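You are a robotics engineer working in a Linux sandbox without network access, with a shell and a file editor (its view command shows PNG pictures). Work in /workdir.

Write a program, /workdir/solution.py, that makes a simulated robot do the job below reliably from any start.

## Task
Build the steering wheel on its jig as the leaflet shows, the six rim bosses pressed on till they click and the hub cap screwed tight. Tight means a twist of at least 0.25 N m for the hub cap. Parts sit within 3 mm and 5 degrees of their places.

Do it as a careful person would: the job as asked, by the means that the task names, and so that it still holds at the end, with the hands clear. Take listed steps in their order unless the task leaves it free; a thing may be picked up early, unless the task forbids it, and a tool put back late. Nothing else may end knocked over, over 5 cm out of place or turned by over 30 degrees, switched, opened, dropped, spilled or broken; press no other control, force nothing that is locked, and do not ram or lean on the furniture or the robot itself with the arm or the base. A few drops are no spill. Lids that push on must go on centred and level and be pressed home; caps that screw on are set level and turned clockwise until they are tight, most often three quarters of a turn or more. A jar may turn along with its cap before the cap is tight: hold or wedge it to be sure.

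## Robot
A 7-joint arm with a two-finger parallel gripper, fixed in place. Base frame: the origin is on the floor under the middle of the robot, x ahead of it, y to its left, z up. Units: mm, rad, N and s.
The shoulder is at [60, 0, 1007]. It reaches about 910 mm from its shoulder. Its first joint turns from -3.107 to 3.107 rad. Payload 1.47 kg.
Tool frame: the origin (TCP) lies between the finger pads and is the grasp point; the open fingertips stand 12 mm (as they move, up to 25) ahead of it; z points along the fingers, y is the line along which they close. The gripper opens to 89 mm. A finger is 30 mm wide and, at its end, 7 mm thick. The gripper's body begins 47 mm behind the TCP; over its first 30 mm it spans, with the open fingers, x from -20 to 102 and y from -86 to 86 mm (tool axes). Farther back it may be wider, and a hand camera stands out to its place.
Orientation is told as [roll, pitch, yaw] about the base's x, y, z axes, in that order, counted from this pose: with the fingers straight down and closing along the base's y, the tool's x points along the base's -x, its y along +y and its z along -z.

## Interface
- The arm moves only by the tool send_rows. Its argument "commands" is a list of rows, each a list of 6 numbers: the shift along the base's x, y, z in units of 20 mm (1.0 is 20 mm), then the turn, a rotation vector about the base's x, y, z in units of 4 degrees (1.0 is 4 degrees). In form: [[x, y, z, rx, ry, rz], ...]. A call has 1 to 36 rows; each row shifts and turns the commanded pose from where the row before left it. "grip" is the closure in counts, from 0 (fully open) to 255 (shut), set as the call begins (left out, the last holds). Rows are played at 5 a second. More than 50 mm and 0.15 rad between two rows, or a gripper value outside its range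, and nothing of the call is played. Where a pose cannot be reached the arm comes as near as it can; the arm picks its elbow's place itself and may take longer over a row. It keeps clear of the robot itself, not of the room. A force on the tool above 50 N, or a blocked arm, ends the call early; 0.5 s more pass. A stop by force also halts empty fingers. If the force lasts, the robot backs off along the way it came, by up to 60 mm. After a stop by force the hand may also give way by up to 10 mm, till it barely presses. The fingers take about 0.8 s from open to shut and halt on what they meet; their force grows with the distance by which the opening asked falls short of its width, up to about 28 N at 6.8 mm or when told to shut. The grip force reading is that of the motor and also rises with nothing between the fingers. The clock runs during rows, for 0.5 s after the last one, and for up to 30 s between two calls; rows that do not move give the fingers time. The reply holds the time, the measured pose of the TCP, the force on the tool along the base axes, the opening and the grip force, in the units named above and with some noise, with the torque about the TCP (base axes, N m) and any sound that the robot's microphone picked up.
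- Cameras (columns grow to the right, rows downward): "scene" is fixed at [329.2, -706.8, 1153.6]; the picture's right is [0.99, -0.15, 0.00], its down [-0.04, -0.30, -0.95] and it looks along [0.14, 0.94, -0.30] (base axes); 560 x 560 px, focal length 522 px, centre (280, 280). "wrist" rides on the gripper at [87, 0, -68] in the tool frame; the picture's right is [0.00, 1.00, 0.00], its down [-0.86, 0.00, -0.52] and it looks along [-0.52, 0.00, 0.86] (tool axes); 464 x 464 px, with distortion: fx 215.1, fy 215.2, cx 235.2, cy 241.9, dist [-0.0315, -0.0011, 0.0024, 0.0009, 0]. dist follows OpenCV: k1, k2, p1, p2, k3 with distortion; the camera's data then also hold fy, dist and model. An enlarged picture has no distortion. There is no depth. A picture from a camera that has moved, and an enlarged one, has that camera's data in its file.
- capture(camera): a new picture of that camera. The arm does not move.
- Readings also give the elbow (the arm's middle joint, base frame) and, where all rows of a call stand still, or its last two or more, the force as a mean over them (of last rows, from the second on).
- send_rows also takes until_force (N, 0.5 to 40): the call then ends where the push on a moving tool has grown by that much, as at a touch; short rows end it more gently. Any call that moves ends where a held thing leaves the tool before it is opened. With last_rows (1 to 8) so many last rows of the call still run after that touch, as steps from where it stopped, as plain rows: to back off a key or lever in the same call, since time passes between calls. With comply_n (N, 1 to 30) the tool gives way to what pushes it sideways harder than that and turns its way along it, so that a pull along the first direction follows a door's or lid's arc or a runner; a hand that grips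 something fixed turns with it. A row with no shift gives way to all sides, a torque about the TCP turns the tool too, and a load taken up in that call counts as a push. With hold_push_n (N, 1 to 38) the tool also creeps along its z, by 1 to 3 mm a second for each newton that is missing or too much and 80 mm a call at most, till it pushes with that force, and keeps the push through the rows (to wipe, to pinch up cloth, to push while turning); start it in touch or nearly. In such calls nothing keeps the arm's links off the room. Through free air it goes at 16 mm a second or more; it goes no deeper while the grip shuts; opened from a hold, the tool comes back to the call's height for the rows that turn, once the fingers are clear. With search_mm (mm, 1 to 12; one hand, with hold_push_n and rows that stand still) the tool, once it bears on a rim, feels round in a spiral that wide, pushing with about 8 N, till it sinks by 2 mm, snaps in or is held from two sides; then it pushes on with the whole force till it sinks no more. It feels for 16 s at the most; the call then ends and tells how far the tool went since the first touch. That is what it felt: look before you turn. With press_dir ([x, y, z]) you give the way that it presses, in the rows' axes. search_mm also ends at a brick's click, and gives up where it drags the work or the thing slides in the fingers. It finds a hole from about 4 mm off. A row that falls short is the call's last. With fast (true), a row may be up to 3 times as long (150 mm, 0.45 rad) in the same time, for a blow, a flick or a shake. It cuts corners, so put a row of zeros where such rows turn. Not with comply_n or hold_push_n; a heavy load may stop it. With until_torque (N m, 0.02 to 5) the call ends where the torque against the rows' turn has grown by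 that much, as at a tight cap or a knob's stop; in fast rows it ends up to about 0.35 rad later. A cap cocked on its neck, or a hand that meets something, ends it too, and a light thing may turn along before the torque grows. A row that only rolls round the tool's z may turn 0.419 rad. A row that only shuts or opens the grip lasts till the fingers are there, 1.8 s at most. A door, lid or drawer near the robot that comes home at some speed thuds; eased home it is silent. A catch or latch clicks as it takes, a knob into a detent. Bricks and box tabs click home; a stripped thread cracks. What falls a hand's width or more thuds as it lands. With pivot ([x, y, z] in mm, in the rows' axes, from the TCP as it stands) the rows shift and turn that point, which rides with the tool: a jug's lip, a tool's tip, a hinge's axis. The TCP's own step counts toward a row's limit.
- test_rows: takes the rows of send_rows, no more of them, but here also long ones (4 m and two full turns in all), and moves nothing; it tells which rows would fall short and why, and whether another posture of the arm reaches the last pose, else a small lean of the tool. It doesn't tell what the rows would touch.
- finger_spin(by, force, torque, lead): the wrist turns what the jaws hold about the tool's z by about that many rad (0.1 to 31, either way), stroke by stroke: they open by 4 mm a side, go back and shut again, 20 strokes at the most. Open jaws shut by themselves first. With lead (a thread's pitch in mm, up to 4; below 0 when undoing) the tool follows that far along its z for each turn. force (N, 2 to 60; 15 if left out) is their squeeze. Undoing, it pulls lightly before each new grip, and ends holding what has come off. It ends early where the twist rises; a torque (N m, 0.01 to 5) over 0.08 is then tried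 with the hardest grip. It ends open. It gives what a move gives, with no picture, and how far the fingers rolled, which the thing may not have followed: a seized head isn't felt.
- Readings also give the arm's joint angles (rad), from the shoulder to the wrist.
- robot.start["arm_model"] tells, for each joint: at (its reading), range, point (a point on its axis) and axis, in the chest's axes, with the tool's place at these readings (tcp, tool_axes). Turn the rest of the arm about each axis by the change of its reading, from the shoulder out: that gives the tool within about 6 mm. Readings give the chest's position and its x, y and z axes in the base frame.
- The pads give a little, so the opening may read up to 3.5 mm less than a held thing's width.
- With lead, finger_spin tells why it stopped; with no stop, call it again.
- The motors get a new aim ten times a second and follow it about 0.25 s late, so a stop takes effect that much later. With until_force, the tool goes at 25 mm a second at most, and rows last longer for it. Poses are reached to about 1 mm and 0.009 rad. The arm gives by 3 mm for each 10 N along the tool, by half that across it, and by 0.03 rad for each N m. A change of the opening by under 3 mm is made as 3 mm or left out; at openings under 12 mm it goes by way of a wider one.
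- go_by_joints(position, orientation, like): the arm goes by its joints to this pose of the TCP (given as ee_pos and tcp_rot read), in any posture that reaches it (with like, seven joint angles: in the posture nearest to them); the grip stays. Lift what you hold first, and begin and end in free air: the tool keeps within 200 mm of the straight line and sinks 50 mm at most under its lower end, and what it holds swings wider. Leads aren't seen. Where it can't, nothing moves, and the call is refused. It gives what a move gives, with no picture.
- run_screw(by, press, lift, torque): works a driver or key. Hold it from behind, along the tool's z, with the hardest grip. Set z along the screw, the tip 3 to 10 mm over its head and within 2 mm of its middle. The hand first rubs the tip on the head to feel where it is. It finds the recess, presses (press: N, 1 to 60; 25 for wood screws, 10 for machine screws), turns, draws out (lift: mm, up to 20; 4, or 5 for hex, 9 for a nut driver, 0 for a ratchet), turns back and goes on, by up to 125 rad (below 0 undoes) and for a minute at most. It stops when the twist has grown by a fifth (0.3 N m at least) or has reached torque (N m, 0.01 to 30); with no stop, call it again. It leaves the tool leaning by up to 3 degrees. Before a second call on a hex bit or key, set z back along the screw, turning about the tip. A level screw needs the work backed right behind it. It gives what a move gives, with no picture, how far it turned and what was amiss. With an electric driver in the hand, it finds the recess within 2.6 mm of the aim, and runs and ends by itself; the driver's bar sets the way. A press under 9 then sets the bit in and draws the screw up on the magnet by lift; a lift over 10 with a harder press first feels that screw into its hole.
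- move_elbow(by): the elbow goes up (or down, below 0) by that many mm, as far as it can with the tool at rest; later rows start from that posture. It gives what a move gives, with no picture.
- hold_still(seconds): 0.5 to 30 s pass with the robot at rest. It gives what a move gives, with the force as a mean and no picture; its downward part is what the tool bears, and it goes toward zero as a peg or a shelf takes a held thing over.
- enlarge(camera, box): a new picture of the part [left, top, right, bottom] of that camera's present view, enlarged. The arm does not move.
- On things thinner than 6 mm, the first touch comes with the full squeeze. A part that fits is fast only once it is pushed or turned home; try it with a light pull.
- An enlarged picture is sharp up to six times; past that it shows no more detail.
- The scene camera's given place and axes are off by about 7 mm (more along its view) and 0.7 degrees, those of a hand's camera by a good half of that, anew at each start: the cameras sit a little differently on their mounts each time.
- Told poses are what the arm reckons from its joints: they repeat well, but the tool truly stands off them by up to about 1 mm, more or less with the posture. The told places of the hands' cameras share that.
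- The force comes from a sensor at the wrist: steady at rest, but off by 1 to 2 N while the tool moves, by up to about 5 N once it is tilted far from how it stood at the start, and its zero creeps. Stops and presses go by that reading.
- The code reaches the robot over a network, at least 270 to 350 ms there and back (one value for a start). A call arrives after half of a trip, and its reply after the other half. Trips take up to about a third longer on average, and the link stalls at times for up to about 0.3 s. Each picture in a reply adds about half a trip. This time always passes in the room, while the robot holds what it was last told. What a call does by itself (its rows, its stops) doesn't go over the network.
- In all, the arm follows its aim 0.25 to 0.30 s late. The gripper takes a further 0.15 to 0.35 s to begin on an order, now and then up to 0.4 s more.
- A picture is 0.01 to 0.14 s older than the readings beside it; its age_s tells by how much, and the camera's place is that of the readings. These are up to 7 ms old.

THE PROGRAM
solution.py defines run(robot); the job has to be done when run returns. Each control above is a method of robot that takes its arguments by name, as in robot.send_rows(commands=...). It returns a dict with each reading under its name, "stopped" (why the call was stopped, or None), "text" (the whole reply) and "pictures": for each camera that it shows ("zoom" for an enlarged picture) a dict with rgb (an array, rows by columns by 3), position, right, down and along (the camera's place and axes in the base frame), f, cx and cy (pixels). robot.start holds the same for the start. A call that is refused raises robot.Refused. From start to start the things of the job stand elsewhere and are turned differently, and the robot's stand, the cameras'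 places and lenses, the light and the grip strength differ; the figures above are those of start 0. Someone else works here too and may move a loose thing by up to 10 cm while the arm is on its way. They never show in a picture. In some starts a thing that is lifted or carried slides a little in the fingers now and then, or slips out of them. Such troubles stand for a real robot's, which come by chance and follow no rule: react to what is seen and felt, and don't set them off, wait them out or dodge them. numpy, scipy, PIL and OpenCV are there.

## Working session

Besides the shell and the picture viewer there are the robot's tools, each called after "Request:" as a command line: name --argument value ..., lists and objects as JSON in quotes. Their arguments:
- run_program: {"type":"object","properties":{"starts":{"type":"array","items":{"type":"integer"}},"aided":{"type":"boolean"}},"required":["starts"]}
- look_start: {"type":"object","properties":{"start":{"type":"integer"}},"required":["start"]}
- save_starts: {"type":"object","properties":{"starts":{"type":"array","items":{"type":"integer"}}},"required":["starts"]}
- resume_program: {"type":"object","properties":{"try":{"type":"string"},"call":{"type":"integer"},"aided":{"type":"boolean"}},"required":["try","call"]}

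Start 0 reads:
clock: 0.0
ee_pos: [404.6, -49.1, 1105.4]
tcp_rot: [0.002, 0.0, 0.0]
wrist_force: [0.0, 0.0, 0.0]
moment: [0.0, 0.0, 0.0]
opening: 88.8
finger_force: 0.1
joint angles: [-1.573, -0.902, 0.831, 2.005, 0.637, 1.792, 2.325]
elbow: [99.1, 208.1, 1216.3]
chest position: [0.0, 0.1, 1007.0]
chest axes: [[1.0, 0.0, 0.0], [0.0, 1.0, 0.0], [0.0, 0.0, 1.0]]
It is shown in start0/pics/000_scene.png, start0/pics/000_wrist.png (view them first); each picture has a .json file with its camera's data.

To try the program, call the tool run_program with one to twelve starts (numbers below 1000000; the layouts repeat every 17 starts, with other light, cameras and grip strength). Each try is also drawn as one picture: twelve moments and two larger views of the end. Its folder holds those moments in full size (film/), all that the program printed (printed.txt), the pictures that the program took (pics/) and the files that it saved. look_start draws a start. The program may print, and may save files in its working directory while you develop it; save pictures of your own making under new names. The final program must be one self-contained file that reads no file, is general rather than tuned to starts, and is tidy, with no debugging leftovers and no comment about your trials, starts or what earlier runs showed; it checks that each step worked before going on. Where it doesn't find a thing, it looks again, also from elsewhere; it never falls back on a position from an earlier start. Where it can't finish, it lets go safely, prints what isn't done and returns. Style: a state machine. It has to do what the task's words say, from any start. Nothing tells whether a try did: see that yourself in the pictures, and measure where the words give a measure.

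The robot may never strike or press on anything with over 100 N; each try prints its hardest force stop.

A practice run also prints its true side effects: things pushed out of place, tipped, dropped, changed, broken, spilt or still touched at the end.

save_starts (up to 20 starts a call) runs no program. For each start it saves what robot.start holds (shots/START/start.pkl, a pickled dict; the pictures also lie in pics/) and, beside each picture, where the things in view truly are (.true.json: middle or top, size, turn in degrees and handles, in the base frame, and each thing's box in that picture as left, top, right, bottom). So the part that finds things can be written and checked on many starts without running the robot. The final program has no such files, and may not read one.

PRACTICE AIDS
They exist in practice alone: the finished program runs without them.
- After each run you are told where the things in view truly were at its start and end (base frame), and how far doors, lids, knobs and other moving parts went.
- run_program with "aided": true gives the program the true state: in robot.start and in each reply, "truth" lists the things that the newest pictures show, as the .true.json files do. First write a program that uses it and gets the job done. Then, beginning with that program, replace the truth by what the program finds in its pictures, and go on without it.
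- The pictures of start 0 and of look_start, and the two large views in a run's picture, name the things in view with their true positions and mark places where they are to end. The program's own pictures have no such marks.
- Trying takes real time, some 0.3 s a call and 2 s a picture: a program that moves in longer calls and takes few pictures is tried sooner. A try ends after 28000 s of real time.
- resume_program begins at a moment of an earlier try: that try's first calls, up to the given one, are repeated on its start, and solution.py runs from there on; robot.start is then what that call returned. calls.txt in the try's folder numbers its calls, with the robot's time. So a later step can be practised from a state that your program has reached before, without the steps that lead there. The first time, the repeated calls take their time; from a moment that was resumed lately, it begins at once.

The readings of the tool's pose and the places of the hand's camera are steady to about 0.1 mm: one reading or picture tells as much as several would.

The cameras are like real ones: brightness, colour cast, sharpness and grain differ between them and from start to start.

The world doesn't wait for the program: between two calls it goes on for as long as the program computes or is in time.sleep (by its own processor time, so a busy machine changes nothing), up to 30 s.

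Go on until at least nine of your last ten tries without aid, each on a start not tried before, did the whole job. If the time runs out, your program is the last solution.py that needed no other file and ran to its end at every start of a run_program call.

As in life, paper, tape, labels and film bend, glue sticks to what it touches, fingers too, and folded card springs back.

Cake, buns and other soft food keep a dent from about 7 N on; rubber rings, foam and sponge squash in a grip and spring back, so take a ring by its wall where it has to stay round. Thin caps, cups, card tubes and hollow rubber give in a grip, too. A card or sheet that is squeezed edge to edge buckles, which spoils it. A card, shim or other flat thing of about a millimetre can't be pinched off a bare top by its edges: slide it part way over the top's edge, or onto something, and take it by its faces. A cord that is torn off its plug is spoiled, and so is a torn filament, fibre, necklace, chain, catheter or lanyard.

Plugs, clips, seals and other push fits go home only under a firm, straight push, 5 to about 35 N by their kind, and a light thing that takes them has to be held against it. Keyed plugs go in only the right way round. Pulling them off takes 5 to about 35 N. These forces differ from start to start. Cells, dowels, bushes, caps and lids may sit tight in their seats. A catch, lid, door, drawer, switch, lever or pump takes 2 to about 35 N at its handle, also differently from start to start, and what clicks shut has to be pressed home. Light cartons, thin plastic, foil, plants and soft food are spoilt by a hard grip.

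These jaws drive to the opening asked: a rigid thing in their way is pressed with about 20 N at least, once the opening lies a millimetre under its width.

```bash
cd /workdir; ls -laR . | head -50; cat start0/pics/*.json; nproc; free -g; python3 --version
```

```text
.:
total 16
drwxr-xr-x  4 agent agent 4096 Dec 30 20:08 .
drwxr-xr-x 22 root  root  4096 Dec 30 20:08 ..
drwxr-xr-x  2 agent agent 4096 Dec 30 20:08 pics
drwxr-xr-x  3 agent agent 4096 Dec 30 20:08 start0

./pics:
total 8
drwxr-xr-x 2 agent agent 4096 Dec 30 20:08 .
drwxr-xr-x 4 agent agent 4096 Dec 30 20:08 ..

./start0:
total 12
drwxr-xr-x 3 agent agent 4096 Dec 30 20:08 .
drwxr-xr-x 4 agent agent 4096 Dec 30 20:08 ..
drwxr-xr-x 2 agent agent 4096 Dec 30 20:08 pics

./start0/pics:
total 728
drwxr-xr-x 2 agent agent   4096 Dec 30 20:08 .
drwxr-xr-x 3 agent agent   4096 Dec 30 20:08 ..
-rw-r--r-- 1 agent agent    196 Jan  1  1970 000_scene.json
-rw-r--r-- 1 agent agent 442880 Jan  1  1970 000_scene.png
-rw-r--r-- 1 agent agent    272 Jan  1  1970 000_wrist.json
-rw-r--r-- 1 agent agent 280972 Jan  1  1970 000_wrist.png
{"position": [329.2, -706.8, 1153.6], "right": [0.9892, -0.1464, 0.0], "down": [-0.044, -0.2974, -0.9537], "along": [0.1396, 0.9435, -0.3007], "f": 521.9, "cx": 280.0, "cy": 280.0, "age_s": 0.105}{"position": [318.6, -49.4, 1173.3], "right": [-0.0023, 1.0, 0.0017], "down": [0.8563, 0.0011, 0.5165], "along": [0.5165, 0.0027, -0.8563], "f": 215.1, "cx": 235.2, "cy": 241.9, "fy": 215.2, "dist": [-0.0315, -0.0011, 0.0024, 0.0009, 0], "model": "radial", "age_s": 0.023}2
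               total        used        free      shared  buff/cache   available
Mem:               3           0           3           0           0           3
Swap:              0           0           0
Python 3.13.15
```

View /workdir/start0/pics/000_scene.png

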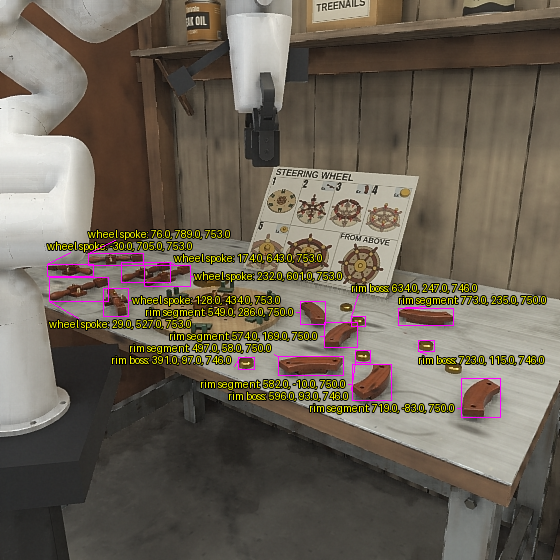

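View /workdir/start0/pics/000_wrist.png

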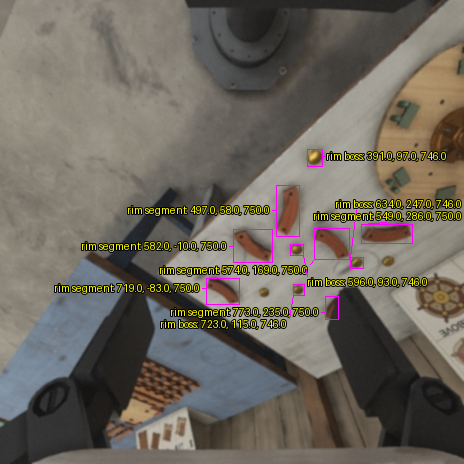

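Request:
save_starts --starts '[0,1,2,3,4,5,6,7,8,9,10,11,12,13,14,15,16]'

```text
shots/0: start.pkl, pics/000_scene.true.json, pics/000_wrist.true.json
shots/1: start.pkl, pics/000_scene.true.json, pics/000_wrist.true.json
shots/2: start.pkl, pics/000_scene.true.json, pics/000_wrist.true.json
shots/3: start.pkl, pics/000_scene.true.json, pics/000_wrist.true.json
shots/4: start.pkl, pics/000_scene.true.json, pics/000_wrist.true.json
shots/5: start.pkl, pics/000_scene.true.json, pics/000_wrist.true.json
shots/6: start.pkl, pics/000_scene.true.json, pics/000_wrist.true.json
shots/7: start.pkl, pics/000_scene.true.json, pics/000_wrist.true.json
shots/8: start.pkl, pics/000_scene.true.json, pics/000_wrist.true.json
shots/9: start.pkl, pics/000_scene.true.json, pics/000_wrist.true.json
shots/10: start.pkl, pics/000_scene.true.json, pics/000_wrist.true.json
shots/11: start.pkl, pics/000_scene.true.json, pics/000_wrist.true.json
shots/12: start.pkl, pics/000_scene.true.json, pics/000_wrist.true.json
shots/13: start.pkl, pics/000_scene.true.json, pics/000_wrist.true.json
shots/14: start.pkl, pics/000_scene.true.json, pics/000_wrist.true.json
shots/15: start.pkl, pics/000_scene.true.json, pics/000_wrist.true.json
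shots/16: start.pkl, pics/000_scene.true.json, pics/000_wrist.true.json
```

```bash
cd /workdir; ls -la shots/0 shots/0/pics; cat shots/0/pics/000_scene.true.json; echo; python3 -c "
import pickle
d=pickle.load(open('shots/0/start.pkl','rb'))
for k,v in d.items():
    if k=='pictures':
        for c,p in v.items(): print(c,{a:(b.shape if hasattr(b,'shape') else b) for a,b in p.items()})
    else: print(k,':',v)
"; pip list 2>/dev/null
```

```text
shots/0:
total 1568
drwxr-xr-x  3 agent agent    4096 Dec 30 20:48 .
drwxr-xr-x 19 agent agent    4096 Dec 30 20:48 ..
drwxr-xr-x  2 agent agent    4096 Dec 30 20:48 pics
-rw-r--r--  1 agent agent 1589464 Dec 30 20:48 start.pkl

shots/0/pics:
total 724
drwxr-xr-x 2 agent agent   4096 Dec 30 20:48 .
drwxr-xr-x 3 agent agent   4096 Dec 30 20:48 ..
-rw-r--r-- 1 agent agent    196 Jan  1  1970 000_scene.json
-rw-r--r-- 1 agent agent 437594 Jan  1  1970 000_scene.png
-rw-r--r-- 1 agent agent   2738 Jan  1  1970 000_scene.true.json
-rw-r--r-- 1 agent agent    272 Jan  1  1970 000_wrist.json
-rw-r--r-- 1 agent agent 275641 Jan  1  1970 000_wrist.png
-rw-r--r-- 1 agent agent   2568 Jan  1  1970 000_wrist.true.json
{"time_s": 0.0, "things": [{"name": "wheel spoke", "centre": [128.0, 434.0, 753.0], "size": [152.0, 50.0, 26.0], "yaw": 108.0, "tilt": 0, "foot_top_z": [740.0, 766.0], "box": [103, 288, 128, 316]}, {"name": "wheel spoke", "centre": [29.0, 527.0, 753.0], "size": [152.0, 50.0, 26.0], "yaw": -134.0, "tilt": 0, "foot_top_z": [740.0, 766.0], "box": [49, 277, 108, 301]}, {"name": "wheel spoke", "centre": [-30.0, 705.0, 753.0], "size": [152.0, 50.0, 26.0], "yaw": -33.0, "tilt": 0, "foot_top_z": [740.0, 766.0], "box": [47, 264, 93, 276]}, {"name": "wheel spoke", "centre": [232.0, 601.0, 753.0], "size": [152.0, 50.0, 26.0], "yaw": -131.0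, "tilt": 0, "foot_top_z": [740.0, 766.0], "box": [144, 265, 190, 286]}, {"name": "wheel spoke", "centre": [174.0, 643.0, 753.0], "size": [152.0, 50.0, 26.0], "yaw": -135.0, "tilt": 0, "foot_top_z": [740.0, 766.0], "box": [121, 262, 170, 282]}, {"name": "wheel spoke", "centre": [76.0, 789.0, 753.0], "size": [152.0, 50.0, 26.0], "yaw": -178.0, "tilt": 0, "foot_top_z": [740.0, 766.0], "box": [88, 253, 143, 265]}, {"name": "rim segment", "centre": [582.0, -10.0, 750.0], "size": [37.0, 108.0, 20.0], "yaw": -41.0, "tilt": 0, "foot_top_z": [740.0, 760.0], "box": [352, 364, 391, 400]}, {"name": "rim segment", "centre": [549.0, 286.0, 750.0], "size": [37.0, 108.0, 20.0], "yaw": 6.0, "tilt": 0, "foot_top_z": [740.0, 760.0], "box": [300, 301, 325, 324]}, {"name": "rim segment", "centre": [497.0, 58.0, 750.0], "size": [37.0, 108.0, 20.0], "yaw": 87.0, "tilt": 0, "foot_top_z": [740.0, 760.0], "box": [278, 356, 343, 375]}, {"name": "rim segment", "centre": [574.0, 169.0, 750.0], "size": [37.0, 108.0, 20.0], "yaw": 140.0, "tilt": 0, "foot_top_z": [740.0, 760.0], "box": [324, 322, 357, 347]}, {"name": "rim segment", "centre": [773.0, 235.0, 750.0], "size": [37.0, 108.0, 20.0], "yaw": -114.0, "tilt": 0, "foot_top_z": [740.0, 760.0], "box": [398, 308, 453, 325]}, {"name": "rim segment", "centre": [719.0, -83.0, 750.0], "size": [37.0, 108.0, 20.0], "yaw": 135.0, "tilt": 0, "foot_top_z": [740.0, 760.0], "box": [461, 378, 500, 417]}, {"name": "rim boss", "centre": [596.0, 93.0, 746.0], "size": [27.0, 26.0, 12.0], "yaw": 96.0, "tilt": 0, "foot_top_z": [740.0, 752.0], "box": [355, 350, 370, 362]}, {"name": "rim boss", "centre": [391.0, 97.0, 746.0], "size": [27.0, 26.0, 12.0], "yaw": 121.0, "tilt": 0, "foot_top_z": [740.0, 752.0], "box": [238, 357, 254, 369]}, {"name": "rim boss", "centre": [723.0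, 115.0, 746.0], "size": [27.0, 26.0, 12.0], "yaw": 141.0, "tilt": 0, "foot_top_z": [740.0, 752.0], "box": [418, 340, 434, 351]}, {"name": "rim boss", "centre": [634.0, 247.0, 746.0], "size": [27.0, 26.0, 12.0], "yaw": 88.0, "tilt": 0, "foot_top_z": [740.0, 752.0], "box": [351, 316, 365, 326]}]}
stopped : None
text : clock: 0.0
ee_pos: [404.6, -49.1, 1105.4]
tcp_rot: [0.002, 0.0, 0.0]
wrist_force: [0.0, 0.0, 0.0]
moment: [0.0, 0.0, 0.0]
opening: 88.8
finger_force: 0.1
joint angles: [-1.573, -0.902, 0.831, 2.005, 0.637, 1.792, 2.325]
elbow: [99.1, 208.1, 1216.3]
chest position: [0.0, 0.1, 1007.0]
chest axes: [[1.0, 0.0, 0.0], [0.0, 1.0, 0.0], [0.0, 0.0, 1.0]]
clock : 0.0
ee_pos : [404.6, -49.1, 1105.4]
tcp_rot : [0.002, 0.0, 0.0]
wrist_force : [0.0, 0.0, 0.0]
moment : [0.0, 0.0, 0.0]
opening : 88.8
finger_force : 0.1
joint angles : [-1.573, -0.902, 0.831, 2.005, 0.637, 1.792, 2.325]
elbow : [99.1, 208.1, 1216.3]
chest position : [0.0, 0.1, 1007.0]
chest axes : [[1.0, 0.0, 0.0], [0.0, 1.0, 0.0], [0.0, 0.0, 1.0]]
scene {'position': (3,), 'right': (3,), 'down': (3,), 'along': (3,), 'f': 521.9, 'cx': 280.0, 'cy': 280.0, 'age_s': 0.105, 'rgb': (560, 560, 3)}
wrist {'position': (3,), 'right': (3,), 'down': (3,), 'along': (3,), 'f': 215.1, 'cx': 235.2, 'cy': 241.9, 'fy': 215.2, 'dist': (5,), 'model': 'radial', 'age_s': 0.023, 'rgb': (464, 464, 3)}
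arm_model : {'at': [-1.57341, -0.90181, 0.83165, 2.00469, 0.63687, 1.79245, 2.32548], 'range': [[-3.05433, 3.05433], [-2.02458, 2.05949], [-3.05433, 3.05433], [-0.05236, 3.15905], [-3.05433, 3.05433], [-1.65806, 3.10669], [-3.05433, 3.05433]], 'point': [[60.0, 0.0, 0.0], [60.0, 0.0, 0.0], [60.6, 229.8, 181.7], [99.3, 207.8, 209.5], [352.6, 5.9, 345.2], [352.6, 5.9, 345.2], [404.6, -49.3, 248.1]], 'axis': [[0.0, 0.0, 1.0], [1.0, -0.0025, 0.0], [0.002, 0.7844, 0.6202], [0.6748, 0.4566, -0.5797], [0.6687, -0.7106, 0.2187], [0.7281, 0.6854, 0.0007], [-0.0003, 0.0013, -1.0]], 'slides': [False, False, False, False, False, False, False], 'tcp': [404.6, -49.1, 98.3], 'tool_axes': [[-1.0, -0.0006, 0.0003], [-0.0005, 1.0, 0.0013], [-0.0003, 0.0013, -1.0]]}
```

```bash
cd /workdir; python3 -c "
import json,glob
for s in range(17):
    seen={}
    for c in ('scene','wrist'):
        for t in json.load(open(f'shots/{s}/pics/000_{c}.true.json'))['things']:
            seen[(t['name'],tuple(t.get('centre',t.get('top',[]))))]=t
    print('---',s)
    for k,t in sorted(seen.items()):
        t=dict(t); t.pop('box'); 
        print('  ',t['name'],t.get('centre'),t.get('size'),t.get('yaw'),{a:b for a,b in t.items() if a not in('name','centre','size','yaw','tilt','foot_top_z')})
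" | head -150
python3 -c "
from PIL import Image
W=Image.new('RGB',(560*3,560*3))
for s in range(9):
    W.paste(Image.open(f'shots/{s}/pics/000_scene.png'),(560*(s%3),560*(s//3)))
W.save('/tmp/a.png')
W=Image.new('RGB',(560*3,560*3))
for s in range(9,17):
    W.paste(Image.open(f'shots/{s}/pics/000_scene.png'),(560*((s-9)%3),560*((s-9)//3)))
W.save('/tmp/b.png')
"
```

```text
--- 0
   rim boss [391.0, 97.0, 746.0] [27.0, 26.0, 12.0] 121.0 {}
   rim boss [596.0, 93.0, 746.0] [27.0, 26.0, 12.0] 96.0 {}
   rim boss [634.0, 247.0, 746.0] [27.0, 26.0, 12.0] 88.0 {}
   rim boss [723.0, 115.0, 746.0] [27.0, 26.0, 12.0] 141.0 {}
   rim segment [497.0, 58.0, 750.0] [37.0, 108.0, 20.0] 87.0 {}
   rim segment [549.0, 286.0, 750.0] [37.0, 108.0, 20.0] 6.0 {}
   rim segment [574.0, 169.0, 750.0] [37.0, 108.0, 20.0] 140.0 {}
   rim segment [582.0, -10.0, 750.0] [37.0, 108.0, 20.0] -41.0 {}
   rim segment [719.0, -83.0, 750.0] [37.0, 108.0, 20.0] 135.0 {}
   rim segment [773.0, 235.0, 750.0] [37.0, 108.0, 20.0] -114.0 {}Traceback (most recent call last):
  File "<string>", line 10, in <module>
    t=dict(t); t.pop('box');
               ~~~~~^^^^^^^
KeyError: 'box'
```

View /tmp/a.png

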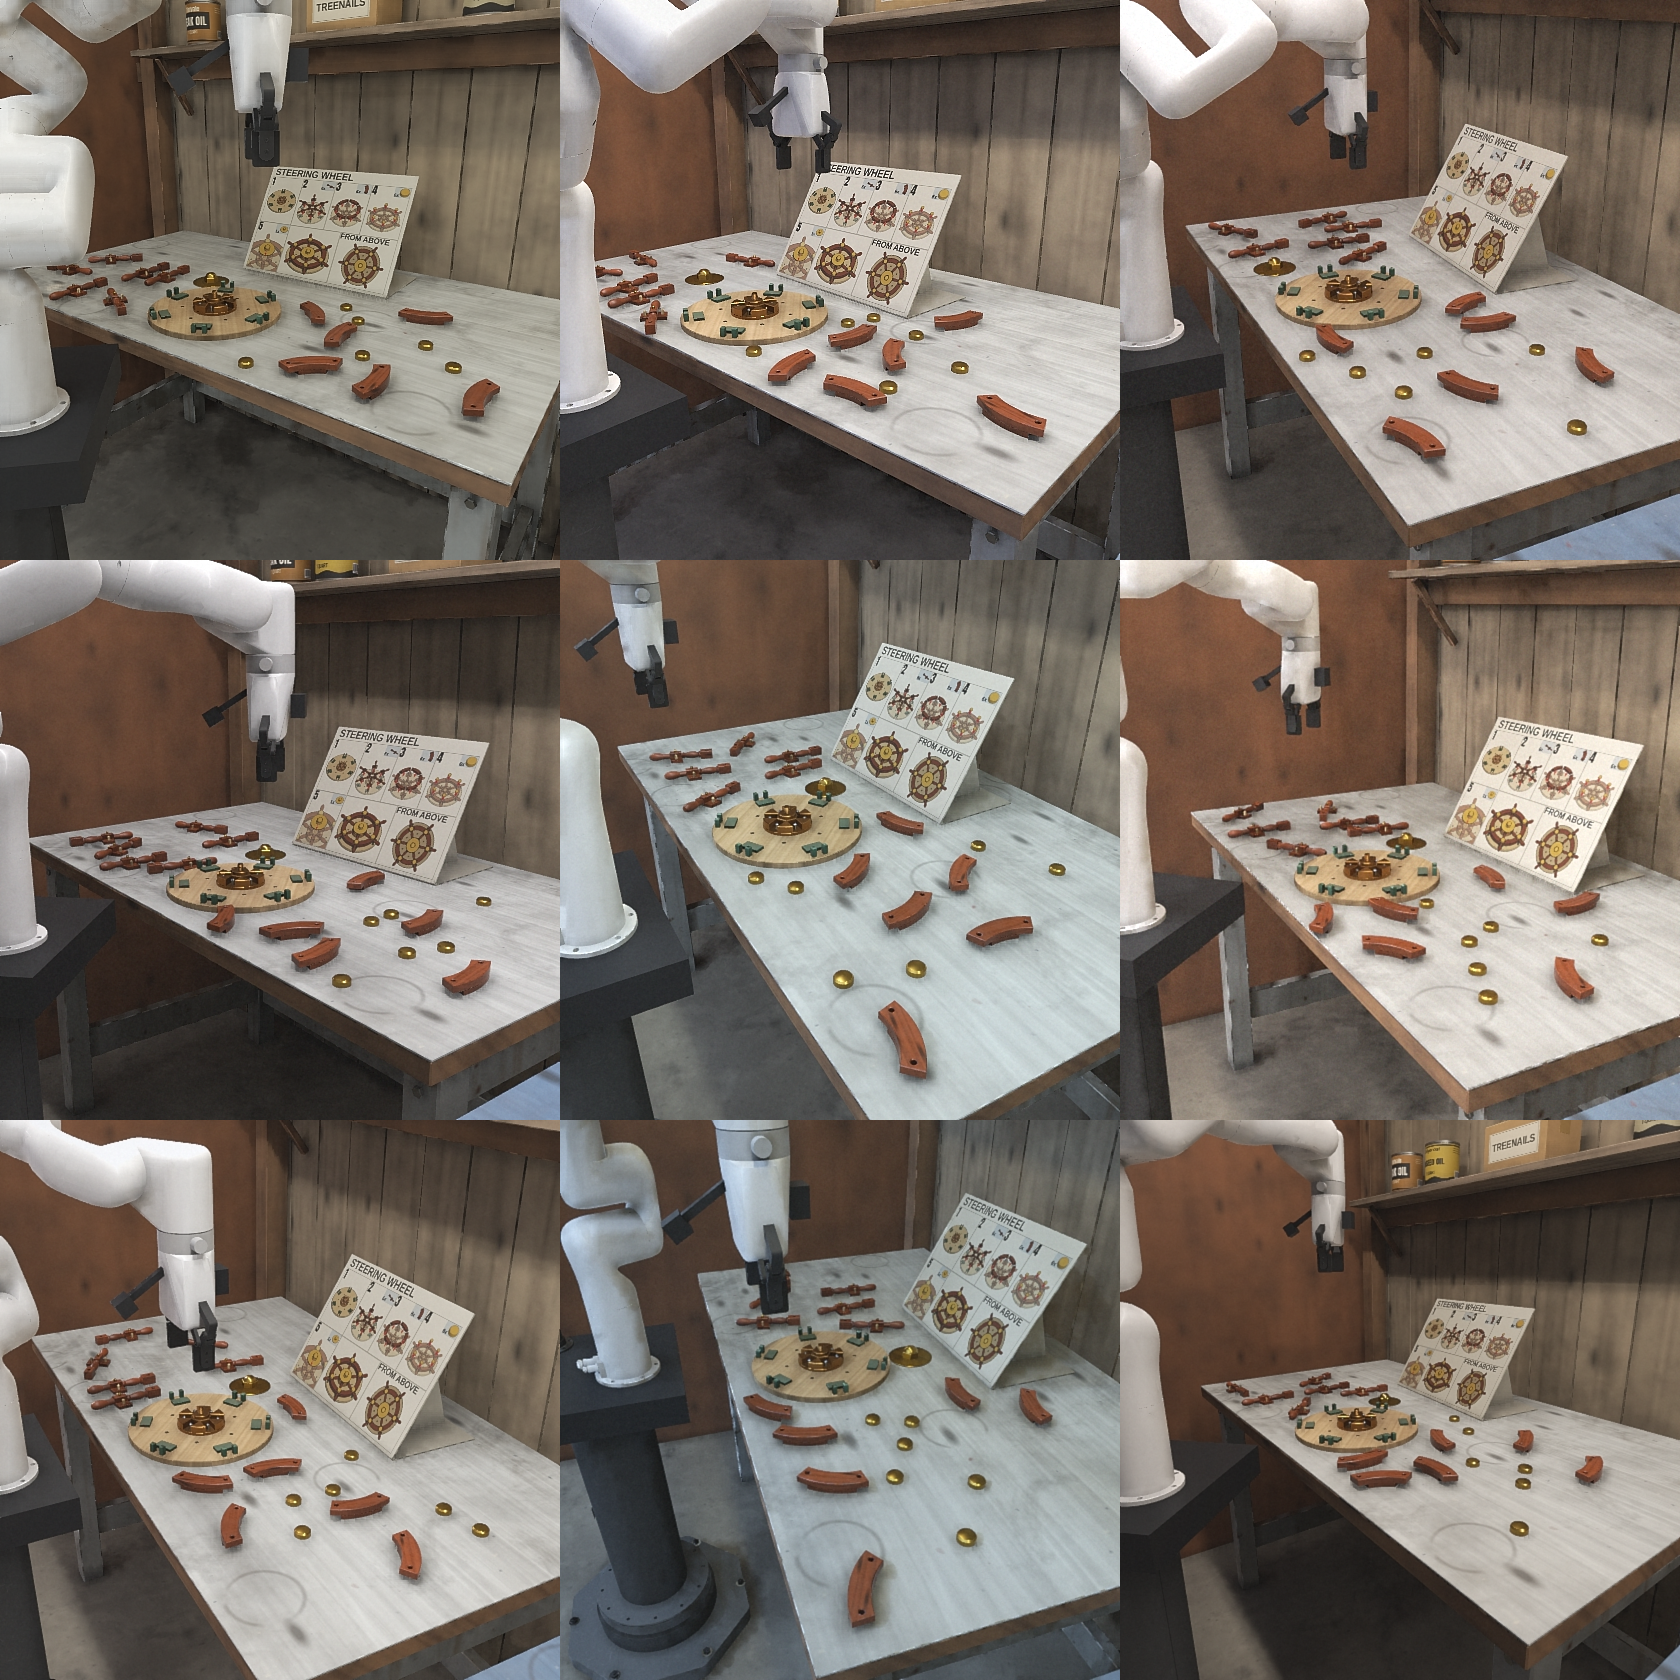

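View /tmp/b.png

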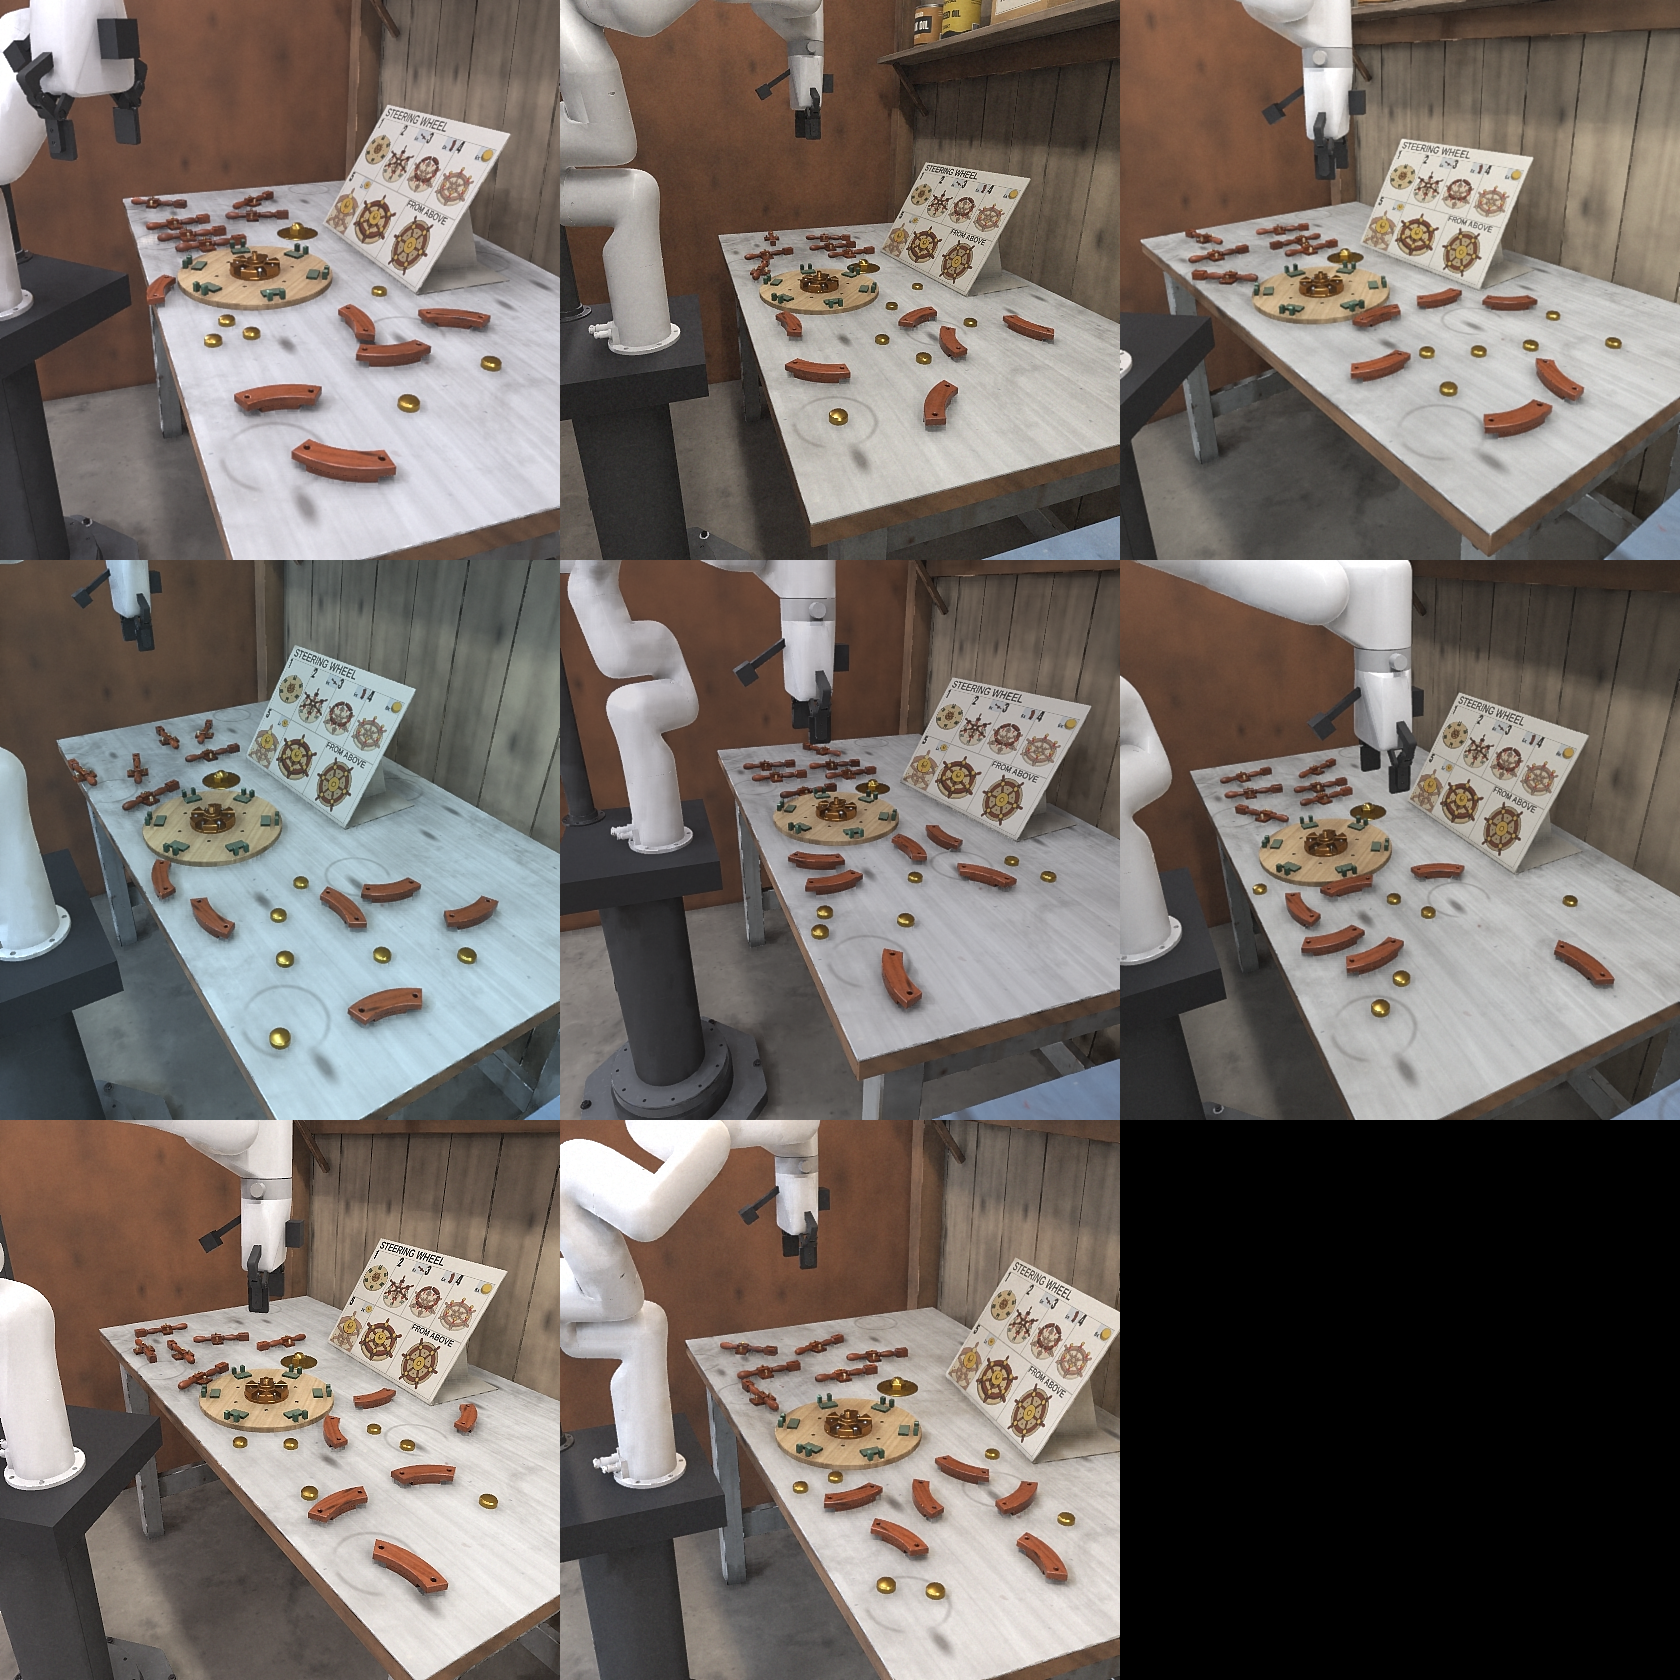

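```bash
cd /workdir; cat shots/0/pics/000_wrist.true.json; echo; python3 -c "
import json,glob,pickle
import numpy as np
for s in range(17):
    seen={}
    for c in ('scene','wrist'):
        for t in json.load(open(f'shots/{s}/pics/000_{c}.true.json'))['things']:
            seen[(t['name'],tuple(t.get('centre',t.get('top',[]))))]=t
    d=pickle.load(open(f'shots/{s}/start.pkl','rb'))
    print('---',s,d['ee_pos'],d['tcp_rot'],d['joint angles'],d['chest position'],d['pictures']['scene']['position'],d['pictures']['scene']['f'],d['pictures']['wrist']['f'],d['pictures']['wrist']['rgb'].shape)
    names={}
    for k,t in sorted(seen.items()):
        names.setdefault(t['name'],[]).append(t)
    for n,l in names.items():
        c=np.array([t['centre'] for t in l])
        print('   ',n,len(l),l[0]['size'],'z',set(c[:,2]),'r',np.round(np.hypot(c[:,0]-60,c[:,1])).astype(int), c[0] if len(l)==1 else '')
"
```

```text
{"time_s": 0.0, "things": [{"name": "wheel spoke", "centre": [128.0, 434.0, 753.0], "size": [152.0, 50.0, 26.0], "yaw": 108.0, "tilt": 0, "foot_top_z": [740.0, 766.0]}, {"name": "wheel spoke", "centre": [29.0, 527.0, 753.0], "size": [152.0, 50.0, 26.0], "yaw": -134.0, "tilt": 0, "foot_top_z": [740.0, 766.0]}, {"name": "wheel spoke", "centre": [-30.0, 705.0, 753.0], "size": [152.0, 50.0, 26.0], "yaw": -33.0, "tilt": 0, "foot_top_z": [740.0, 766.0]}, {"name": "wheel spoke", "centre": [232.0, 601.0, 753.0], "size": [152.0, 50.0, 26.0], "yaw": -131.0, "tilt": 0, "foot_top_z": [740.0, 766.0]}, {"name": "wheel spoke", "centre": [174.0, 643.0, 753.0], "size": [152.0, 50.0, 26.0], "yaw": -135.0, "tilt": 0, "foot_top_z": [740.0, 766.0]}, {"name": "wheel spoke", "centre": [76.0, 789.0, 753.0], "size": [152.0, 50.0, 26.0], "yaw": -178.0, "tilt": 0, "foot_top_z": [740.0, 766.0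]}, {"name": "rim segment", "centre": [582.0, -10.0, 750.0], "size": [37.0, 108.0, 20.0], "yaw": -41.0, "tilt": 0, "foot_top_z": [740.0, 760.0], "box": [233, 229, 272, 262]}, {"name": "rim segment", "centre": [549.0, 286.0, 750.0], "size": [37.0, 108.0, 20.0], "yaw": 6.0, "tilt": 0, "foot_top_z": [740.0, 760.0], "box": [361, 224, 412, 243]}, {"name": "rim segment", "centre": [497.0, 58.0, 750.0], "size": [37.0, 108.0, 20.0], "yaw": 87.0, "tilt": 0, "foot_top_z": [740.0, 760.0], "box": [276, 185, 299, 236]}, {"name": "rim segment", "centre": [574.0, 169.0, 750.0], "size": [37.0, 108.0, 20.0], "yaw": 140.0, "tilt": 0, "foot_top_z": [740.0, 760.0], "box": [314, 228, 349, 259]}, {"name": "rim segment", "centre": [773.0, 235.0, 750.0], "size": [37.0, 108.0, 20.0], "yaw": -114.0, "tilt": 0, "foot_top_z": [740.0, 760.0], "box": [325, 296, 338, 319]}, {"name": "rim segment", "centre": [719.0, -83.0, 750.0], "size": [37.0, 108.0, 20.0], "yaw": 135.0, "tilt": 0, "foot_top_z": [740.0, 760.0], "box": [206, 278, 239, 304]}, {"name": "rim boss", "centre": [596.0, 93.0, 746.0], "size": [27.0, 26.0, 12.0], "yaw": 96.0, "tilt": 0, "foot_top_z": [740.0, 752.0], "box": [290, 244, 303, 255]}, {"name": "rim boss", "centre": [391.0, 97.0, 746.0], "size": [27.0, 26.0, 12.0], "yaw": 121.0, "tilt": 0, "foot_top_z": [740.0, 752.0], "box": [307, 149, 322, 166]}, {"name": "rim boss", "centre": [723.0, 115.0, 746.0], "size": [27.0, 26.0, 12.0], "yaw": 141.0, "tilt": 0, "foot_top_z": [740.0, 752.0], "box": [293, 284, 304, 295]}, {"name": "rim boss", "centre": [634.0, 247.0, 746.0], "size": [27.0, 26.0, 12.0], "yaw": 88.0, "tilt": 0, "foot_top_z": [740.0, 752.0], "box": [350, 257, 363, 268]}]}
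--- 0 [404.6, -49.1, 1105.4] [0.002, 0.0, 0.0] [-1.573, -0.902, 0.831, 2.005, 0.637, 1.792, 2.325] [0.0, 0.1, 1007.0] [ 329.2 -706.8 1153.6] 521.9 215.1 (464, 464, 3)
    rim boss 4 [27.0, 26.0, 12.0] z {np.float64(746.0)} r [345 544 625 673] 
    rim segment 6 [37.0, 108.0, 20.0] z {np.float64(750.0)} r [441 566 541 522 664 751] 
    wheel spoke 6 [152.0, 50.0, 26.0] z {np.float64(753.0)} r [711 528 789 439 653 625] 
--- 1 [476.2, -54.2, 1040.4] [0.0, 0.0, 0.0] [1.389, -0.737, -1.121, 1.997, -0.649, 1.531, -2.716] [-0.1, -0.0, 1007.2] [-249.8 -799.8 1141.2] 590.2 215.1 (464, 464, 3)
    rim boss 4 [27.0, 26.0, 12.0] z {np.float64(746.0)} r [278 454 576 560] 
    rim segment 6 [37.0, 108.0, 20.0] z {np.float64(750.0)} r [316 403 612 483 447 660] 
    wheel spoke 6 [152.0, 50.0, 26.0] z {np.float64(753.0)} r [301 420 508 652 744 729] 
--- 2 [453.5, 19.6, 1016.8] [0.002, -0.002, 0.0] [1.454, -0.777, -1.052, 2.142, -0.658, 1.477, -2.513] [0.1, -0.0, 1006.9] [  -67.1 -1298.6  1306.8] 761.1 215.1 (464, 464, 3)
    rim boss 4 [27.0, 26.0, 12.0] z {np.float64(746.0)} r [304 403 489 675] 
    rim segment 6 [37.0, 108.0, 20.0] z {np.float64(750.0)} r [574 331 583 599 578 759] 
    wheel spoke 6 [152.0, 50.0, 26.0] z {np.float64(753.0)} r [599 465 584 548 737 707] 
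--- 3 [468.9, 126.3, 1003.4] [0.0, 0.0, -0.002] [1.696, -0.539, -1.171, 2.082, -0.51, 1.321, -2.419] [-0.0, -0.0, 1007.0] [  634.6 -1070.3  1203.3] 768.6 215.1 (464, 464, 3)
    rim boss 4 [27.0, 26.0, 12.0] z {np.float64(746.0)} r [544 635 690 819] 
    rim segment 6 [37.0, 108.0, 20.0] z {np.float64(750.0)} r [345 456 496 661 673 713] 
    wheel spoke 6 [152.0, 50.0, 26.0] z {np.float64(753.0)} r [628 536 443 775 463 683] 
--- 4 [250.7, 279.0, 999.0] [0.002, 0.0, 0.0] [0.979, -0.473, -0.007, 2.398, -0.003, 1.213, -2.168] [0.1, -0.2, 1007.0] [  35.  -782.7 1262.3] 594.5 215.1 (464, 464, 3)
    rim boss 4 [27.0, 26.0, 12.0] z {np.float64(746.0)} r [259 378 307 467] 
    rim segment 6 [37.0, 108.0, 20.0] z {np.float64(750.0)} r [480 409 461 587 576 574] 
    wheel spoke 6 [152.0, 50.0, 26.0] z {np.float64(753.0)} r [456 697 588 795 655 739] 
--- 5 [202.0, 438.8, 1012.4] [0.0, 0.0, 0.0] [1.211, -0.054, 0.045, 1.97, 0.002, 1.223, -1.885] [-0.0, -0.2, 1007.0] [ 841.6 -988.8 1252.3] 746.4 215.1 (464, 464, 3)
    rim boss 4 [27.0, 26.0, 12.0] z {np.float64(746.0)} r [514 613 604 783] 
    rim segment 6 [37.0, 108.0, 20.0] z {np.float64(750.0)} r [333 453 467 660 775 738] 
    wheel spoke 6 [152.0, 50.0, 26.0] z {np.float64(753.0)} r [653 516 728 433 651 654] 
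--- 6 [313.4, -282.6, 1037.5] [0.002, 0.002, 0.002] [-0.85, -0.335, 0.009, 2.176, 0.003, 1.302, 2.297] [-0.0, 0.1, 1007.0] [  -61.7 -1240.2  1462.6] 769.3 215.1 (464, 464, 3)
    rim boss 4 [27.0, 26.0, 12.0] z {np.float64(746.0)} r [549 517 627 821] 
    rim segment 6 [37.0, 108.0, 20.0] z {np.float64(750.0)} r [444 358 479 716 625 576] 
    wheel spoke 6 [152.0, 50.0, 26.0] z {np.float64(753.0)} r [338 487 392 663 674 613] 
--- 7 [283.0, -442.4, 1055.0] [0.0, 0.0, 0.002] [-1.087, 0.054, -0.017, 1.724, 0.002, 1.363, 2.035] [-0.0, 0.1, 1007.1] [  175.7 -1088.   1308.9] 565.2 215.1 (464, 464, 3)
    rim boss 4 [27.0, 26.0, 12.0] z {np.float64(746.0)} r [523 760 589 729] 
    rim segment 6 [37.0, 108.0, 20.0] z {np.float64(750.0)} r [340 720 442 550 665 793] 
    wheel spoke 6 [152.0, 50.0, 26.0] z {np.float64(753.0)} r [343 448 604 538 542 617] 
--- 8 [272.3, 437.5, 1104.6] [0.0, 0.0, 0.0] [1.105, 0.037, 0.014, 1.604, 0.0, 1.501, -2.023] [0.1, 0.0, 1006.9] [ 606.7 -634.3 1104. ] 463.2 215.1 (464, 464, 3)
    rim boss 4 [27.0, 26.0, 12.0] z {np.float64(746.0)} r [675 583 622 649] 
    rim segment 6 [37.0, 108.0, 20.0] z {np.float64(750.0)} r [377 404 503 560 724 785] 
    wheel spoke 6 [152.0, 50.0, 26.0] z {np.float64(753.0)} r [637 533 761 465 672 693] 
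--- 9 [430.6, -100.5, 1059.3] [0.0, -0.002, 0.0] [-1.649, -0.775, 0.967, 2.059, 0.613, 1.585, 2.304] [-0.0, 0.1, 1007.1] [ 902.5 -596.9 1172.2] 610.6 215.1 (464, 464, 3)
    rim boss 4 [27.0, 26.0, 12.0] z {np.float64(746.0)} r [396 444 694 785] 
    rim segment 6 [37.0, 108.0, 20.0] z {np.float64(750.0)} r [273 552 599 653 673 746] 
    wheel spoke 6 [152.0, 50.0, 26.0] z {np.float64(753.0)} r [633 500 747 453 649 440] 
--- 10 [425.3, 178.6, 1102.5] [0.0, -0.002, 0.002] [1.36, -0.344, -0.74, 1.895, -0.23, 1.504, -2.477] [-0.1, -0.0, 1007.0] [ 161.4 -864.9 1142.7] 467.0 215.1 (464, 464, 3)
    rim boss 4 [27.0, 26.0, 12.0] z {np.float64(746.0)} r [436 443 514 632] 
    rim segment 6 [37.0, 108.0, 20.0] z {np.float64(750.0)} r [271 354 553 529 567 731] 
    wheel spoke 6 [152.0, 50.0, 26.0] z {np.float64(753.0)} r [428 567 754 721 812 689] 
--- 11 [418.3, 198.3, 1033.1] [0.0, 0.0, 0.002] [1.129, -0.279, -0.552, 2.094, -0.152, 1.29, -2.506] [-0.1, 0.1, 1007.0] [ 623.9 -680.6 1186.6] 544.9 215.1 (464, 464, 3)
    rim boss 4 [27.0, 26.0, 12.0] z {np.float64(746.0)} r [535 561 801 855] 
    rim segment 6 [37.0, 108.0, 20.0] z {np.float64(750.0)} r [481 456 624 656 744 722] 
    wheel spoke 6 [152.0, 50.0, 26.0] z {np.float64(753.0)} r [692 550 406 783 692 648] 
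--- 12 [396.3, 358.1, 1078.1] [0.0, 0.0, 0.0] [0.794, 0.044, 0.024, 1.672, -0.002, 1.426, -2.323] [0.1, -0.0, 1007.1] [  85.  -758.1 1323. ] 543.6 215.1 (464, 464, 3)
    rim boss 4 [27.0, 26.0, 12.0] z {np.float64(746.0)} r [441 406 392 547] 
    rim segment 6 [37.0, 108.0, 20.0] z {np.float64(750.0)} r [225 285 557 498 587 700] 
    wheel spoke 6 [152.0, 50.0, 26.0] z {np.float64(753.0)} r [563 451 579 781 705 838] 
--- 13 [305.8, -279.8, 1021.7] [0.0, 0.0, 0.0] [-0.857, -0.358, 0.005, 2.241, 0.002, 1.258, 2.29] [0.0, 0.1, 1006.9] [  101.8 -1035.7  1205.3] 520.9 215.1 (464, 464, 3)
    rim boss 4 [27.0, 26.0, 12.0] z {np.float64(746.0)} r [467 437 703 759] 
    rim segment 6 [37.0, 108.0, 20.0] z {np.float64(750.0)} r [341 402 620 508 646 581] 
    wheel spoke 6 [152.0, 50.0, 26.0] z {np.float64(753.0)} r [515 440 396 609 721 579] 
--- 14 [435.8, -156.2, 1024.7] [0.0, 0.0, 0.0] [-0.726, -0.253, 0.297, 2.126, 0.077, 1.258, 2.679] [-0.2, 0.2, 1006.9] [ 117.8 -825.1 1296.2] 537.7 215.1 (464, 464, 3)
    rim boss 4 [27.0, 26.0, 12.0] z {np.float64(746.0)} r [220 441 434 484] 
    rim segment 6 [37.0, 108.0, 20.0] z {np.float64(750.0)} r [264 319 391 362 545 713] 
    wheel spoke 6 [152.0, 50.0, 26.0] z {np.float64(753.0)} r [486 618 736 629 694 814] 
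--- 15 [395.7, 182.1, 1009.3] [0.0, 0.0, -0.002] [1.182, -0.394, -0.592, 2.238, -0.229, 1.244, -2.44] [-0.0, -0.0, 1006.9] [ 627.1 -630.5 1243.1] 534.1 215.1 (464, 464, 3)
    rim boss 4 [27.0, 26.0, 12.0] z {np.float64(746.0)} r [329 418 443 713] 
    rim segment 6 [37.0, 108.0, 20.0] z {np.float64(750.0)} r [501 491 638 601 625 770] 
    wheel spoke 6 [152.0, 50.0, 26.0] z {np.float64(753.0)} r [695 536 535 665 425 717] 
--- 16 [381.8, 89.9, 1075.5] [-0.002, -0.002, 0.0] [1.183, -0.663, -0.639, 2.173, -0.379, 1.532, -2.471] [-0.1, -0.0, 1007.0] [  -49.6 -1225.3  1413.4] 762.6 215.1 (464, 464, 3)
    rim boss 4 [27.0, 26.0, 12.0] z {np.float64(746.0)} r [278 518 331 578] 
    rim segment 6 [37.0, 108.0, 20.0] z {np.float64(750.0)} r [374 481 491 687 552 638] 
    wheel spoke 6 [152.0, 50.0, 26.0] z {np.float64(753.0)} r [345 598 475 547 669 685] 
```

```bash
cd /workdir; cat > solution.py <<'EOF'
import numpy as np
from PIL import Image
def run(robot):
    print(robot.start.keys())
    for t in robot.start.get('truth',[]): print(t)
    for i,box in enumerate([[240,160,420,305],[250,165,340,255],[325,170,420,265],[240,215,335,300],[140,250,300,350],[180,265,250,335],[40,240,200,330],[270,290,420,410]]):
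        r=robot.enlarge(camera='scene',box=box)
        print(r['text'])
        p=r['pictures']['zoom']
        print({k:(v if k!='rgb' else v.shape) for k,v in p.items()})
        for t in r.get('truth',[]): print(t)
EOF
```

```text
(no output)
```

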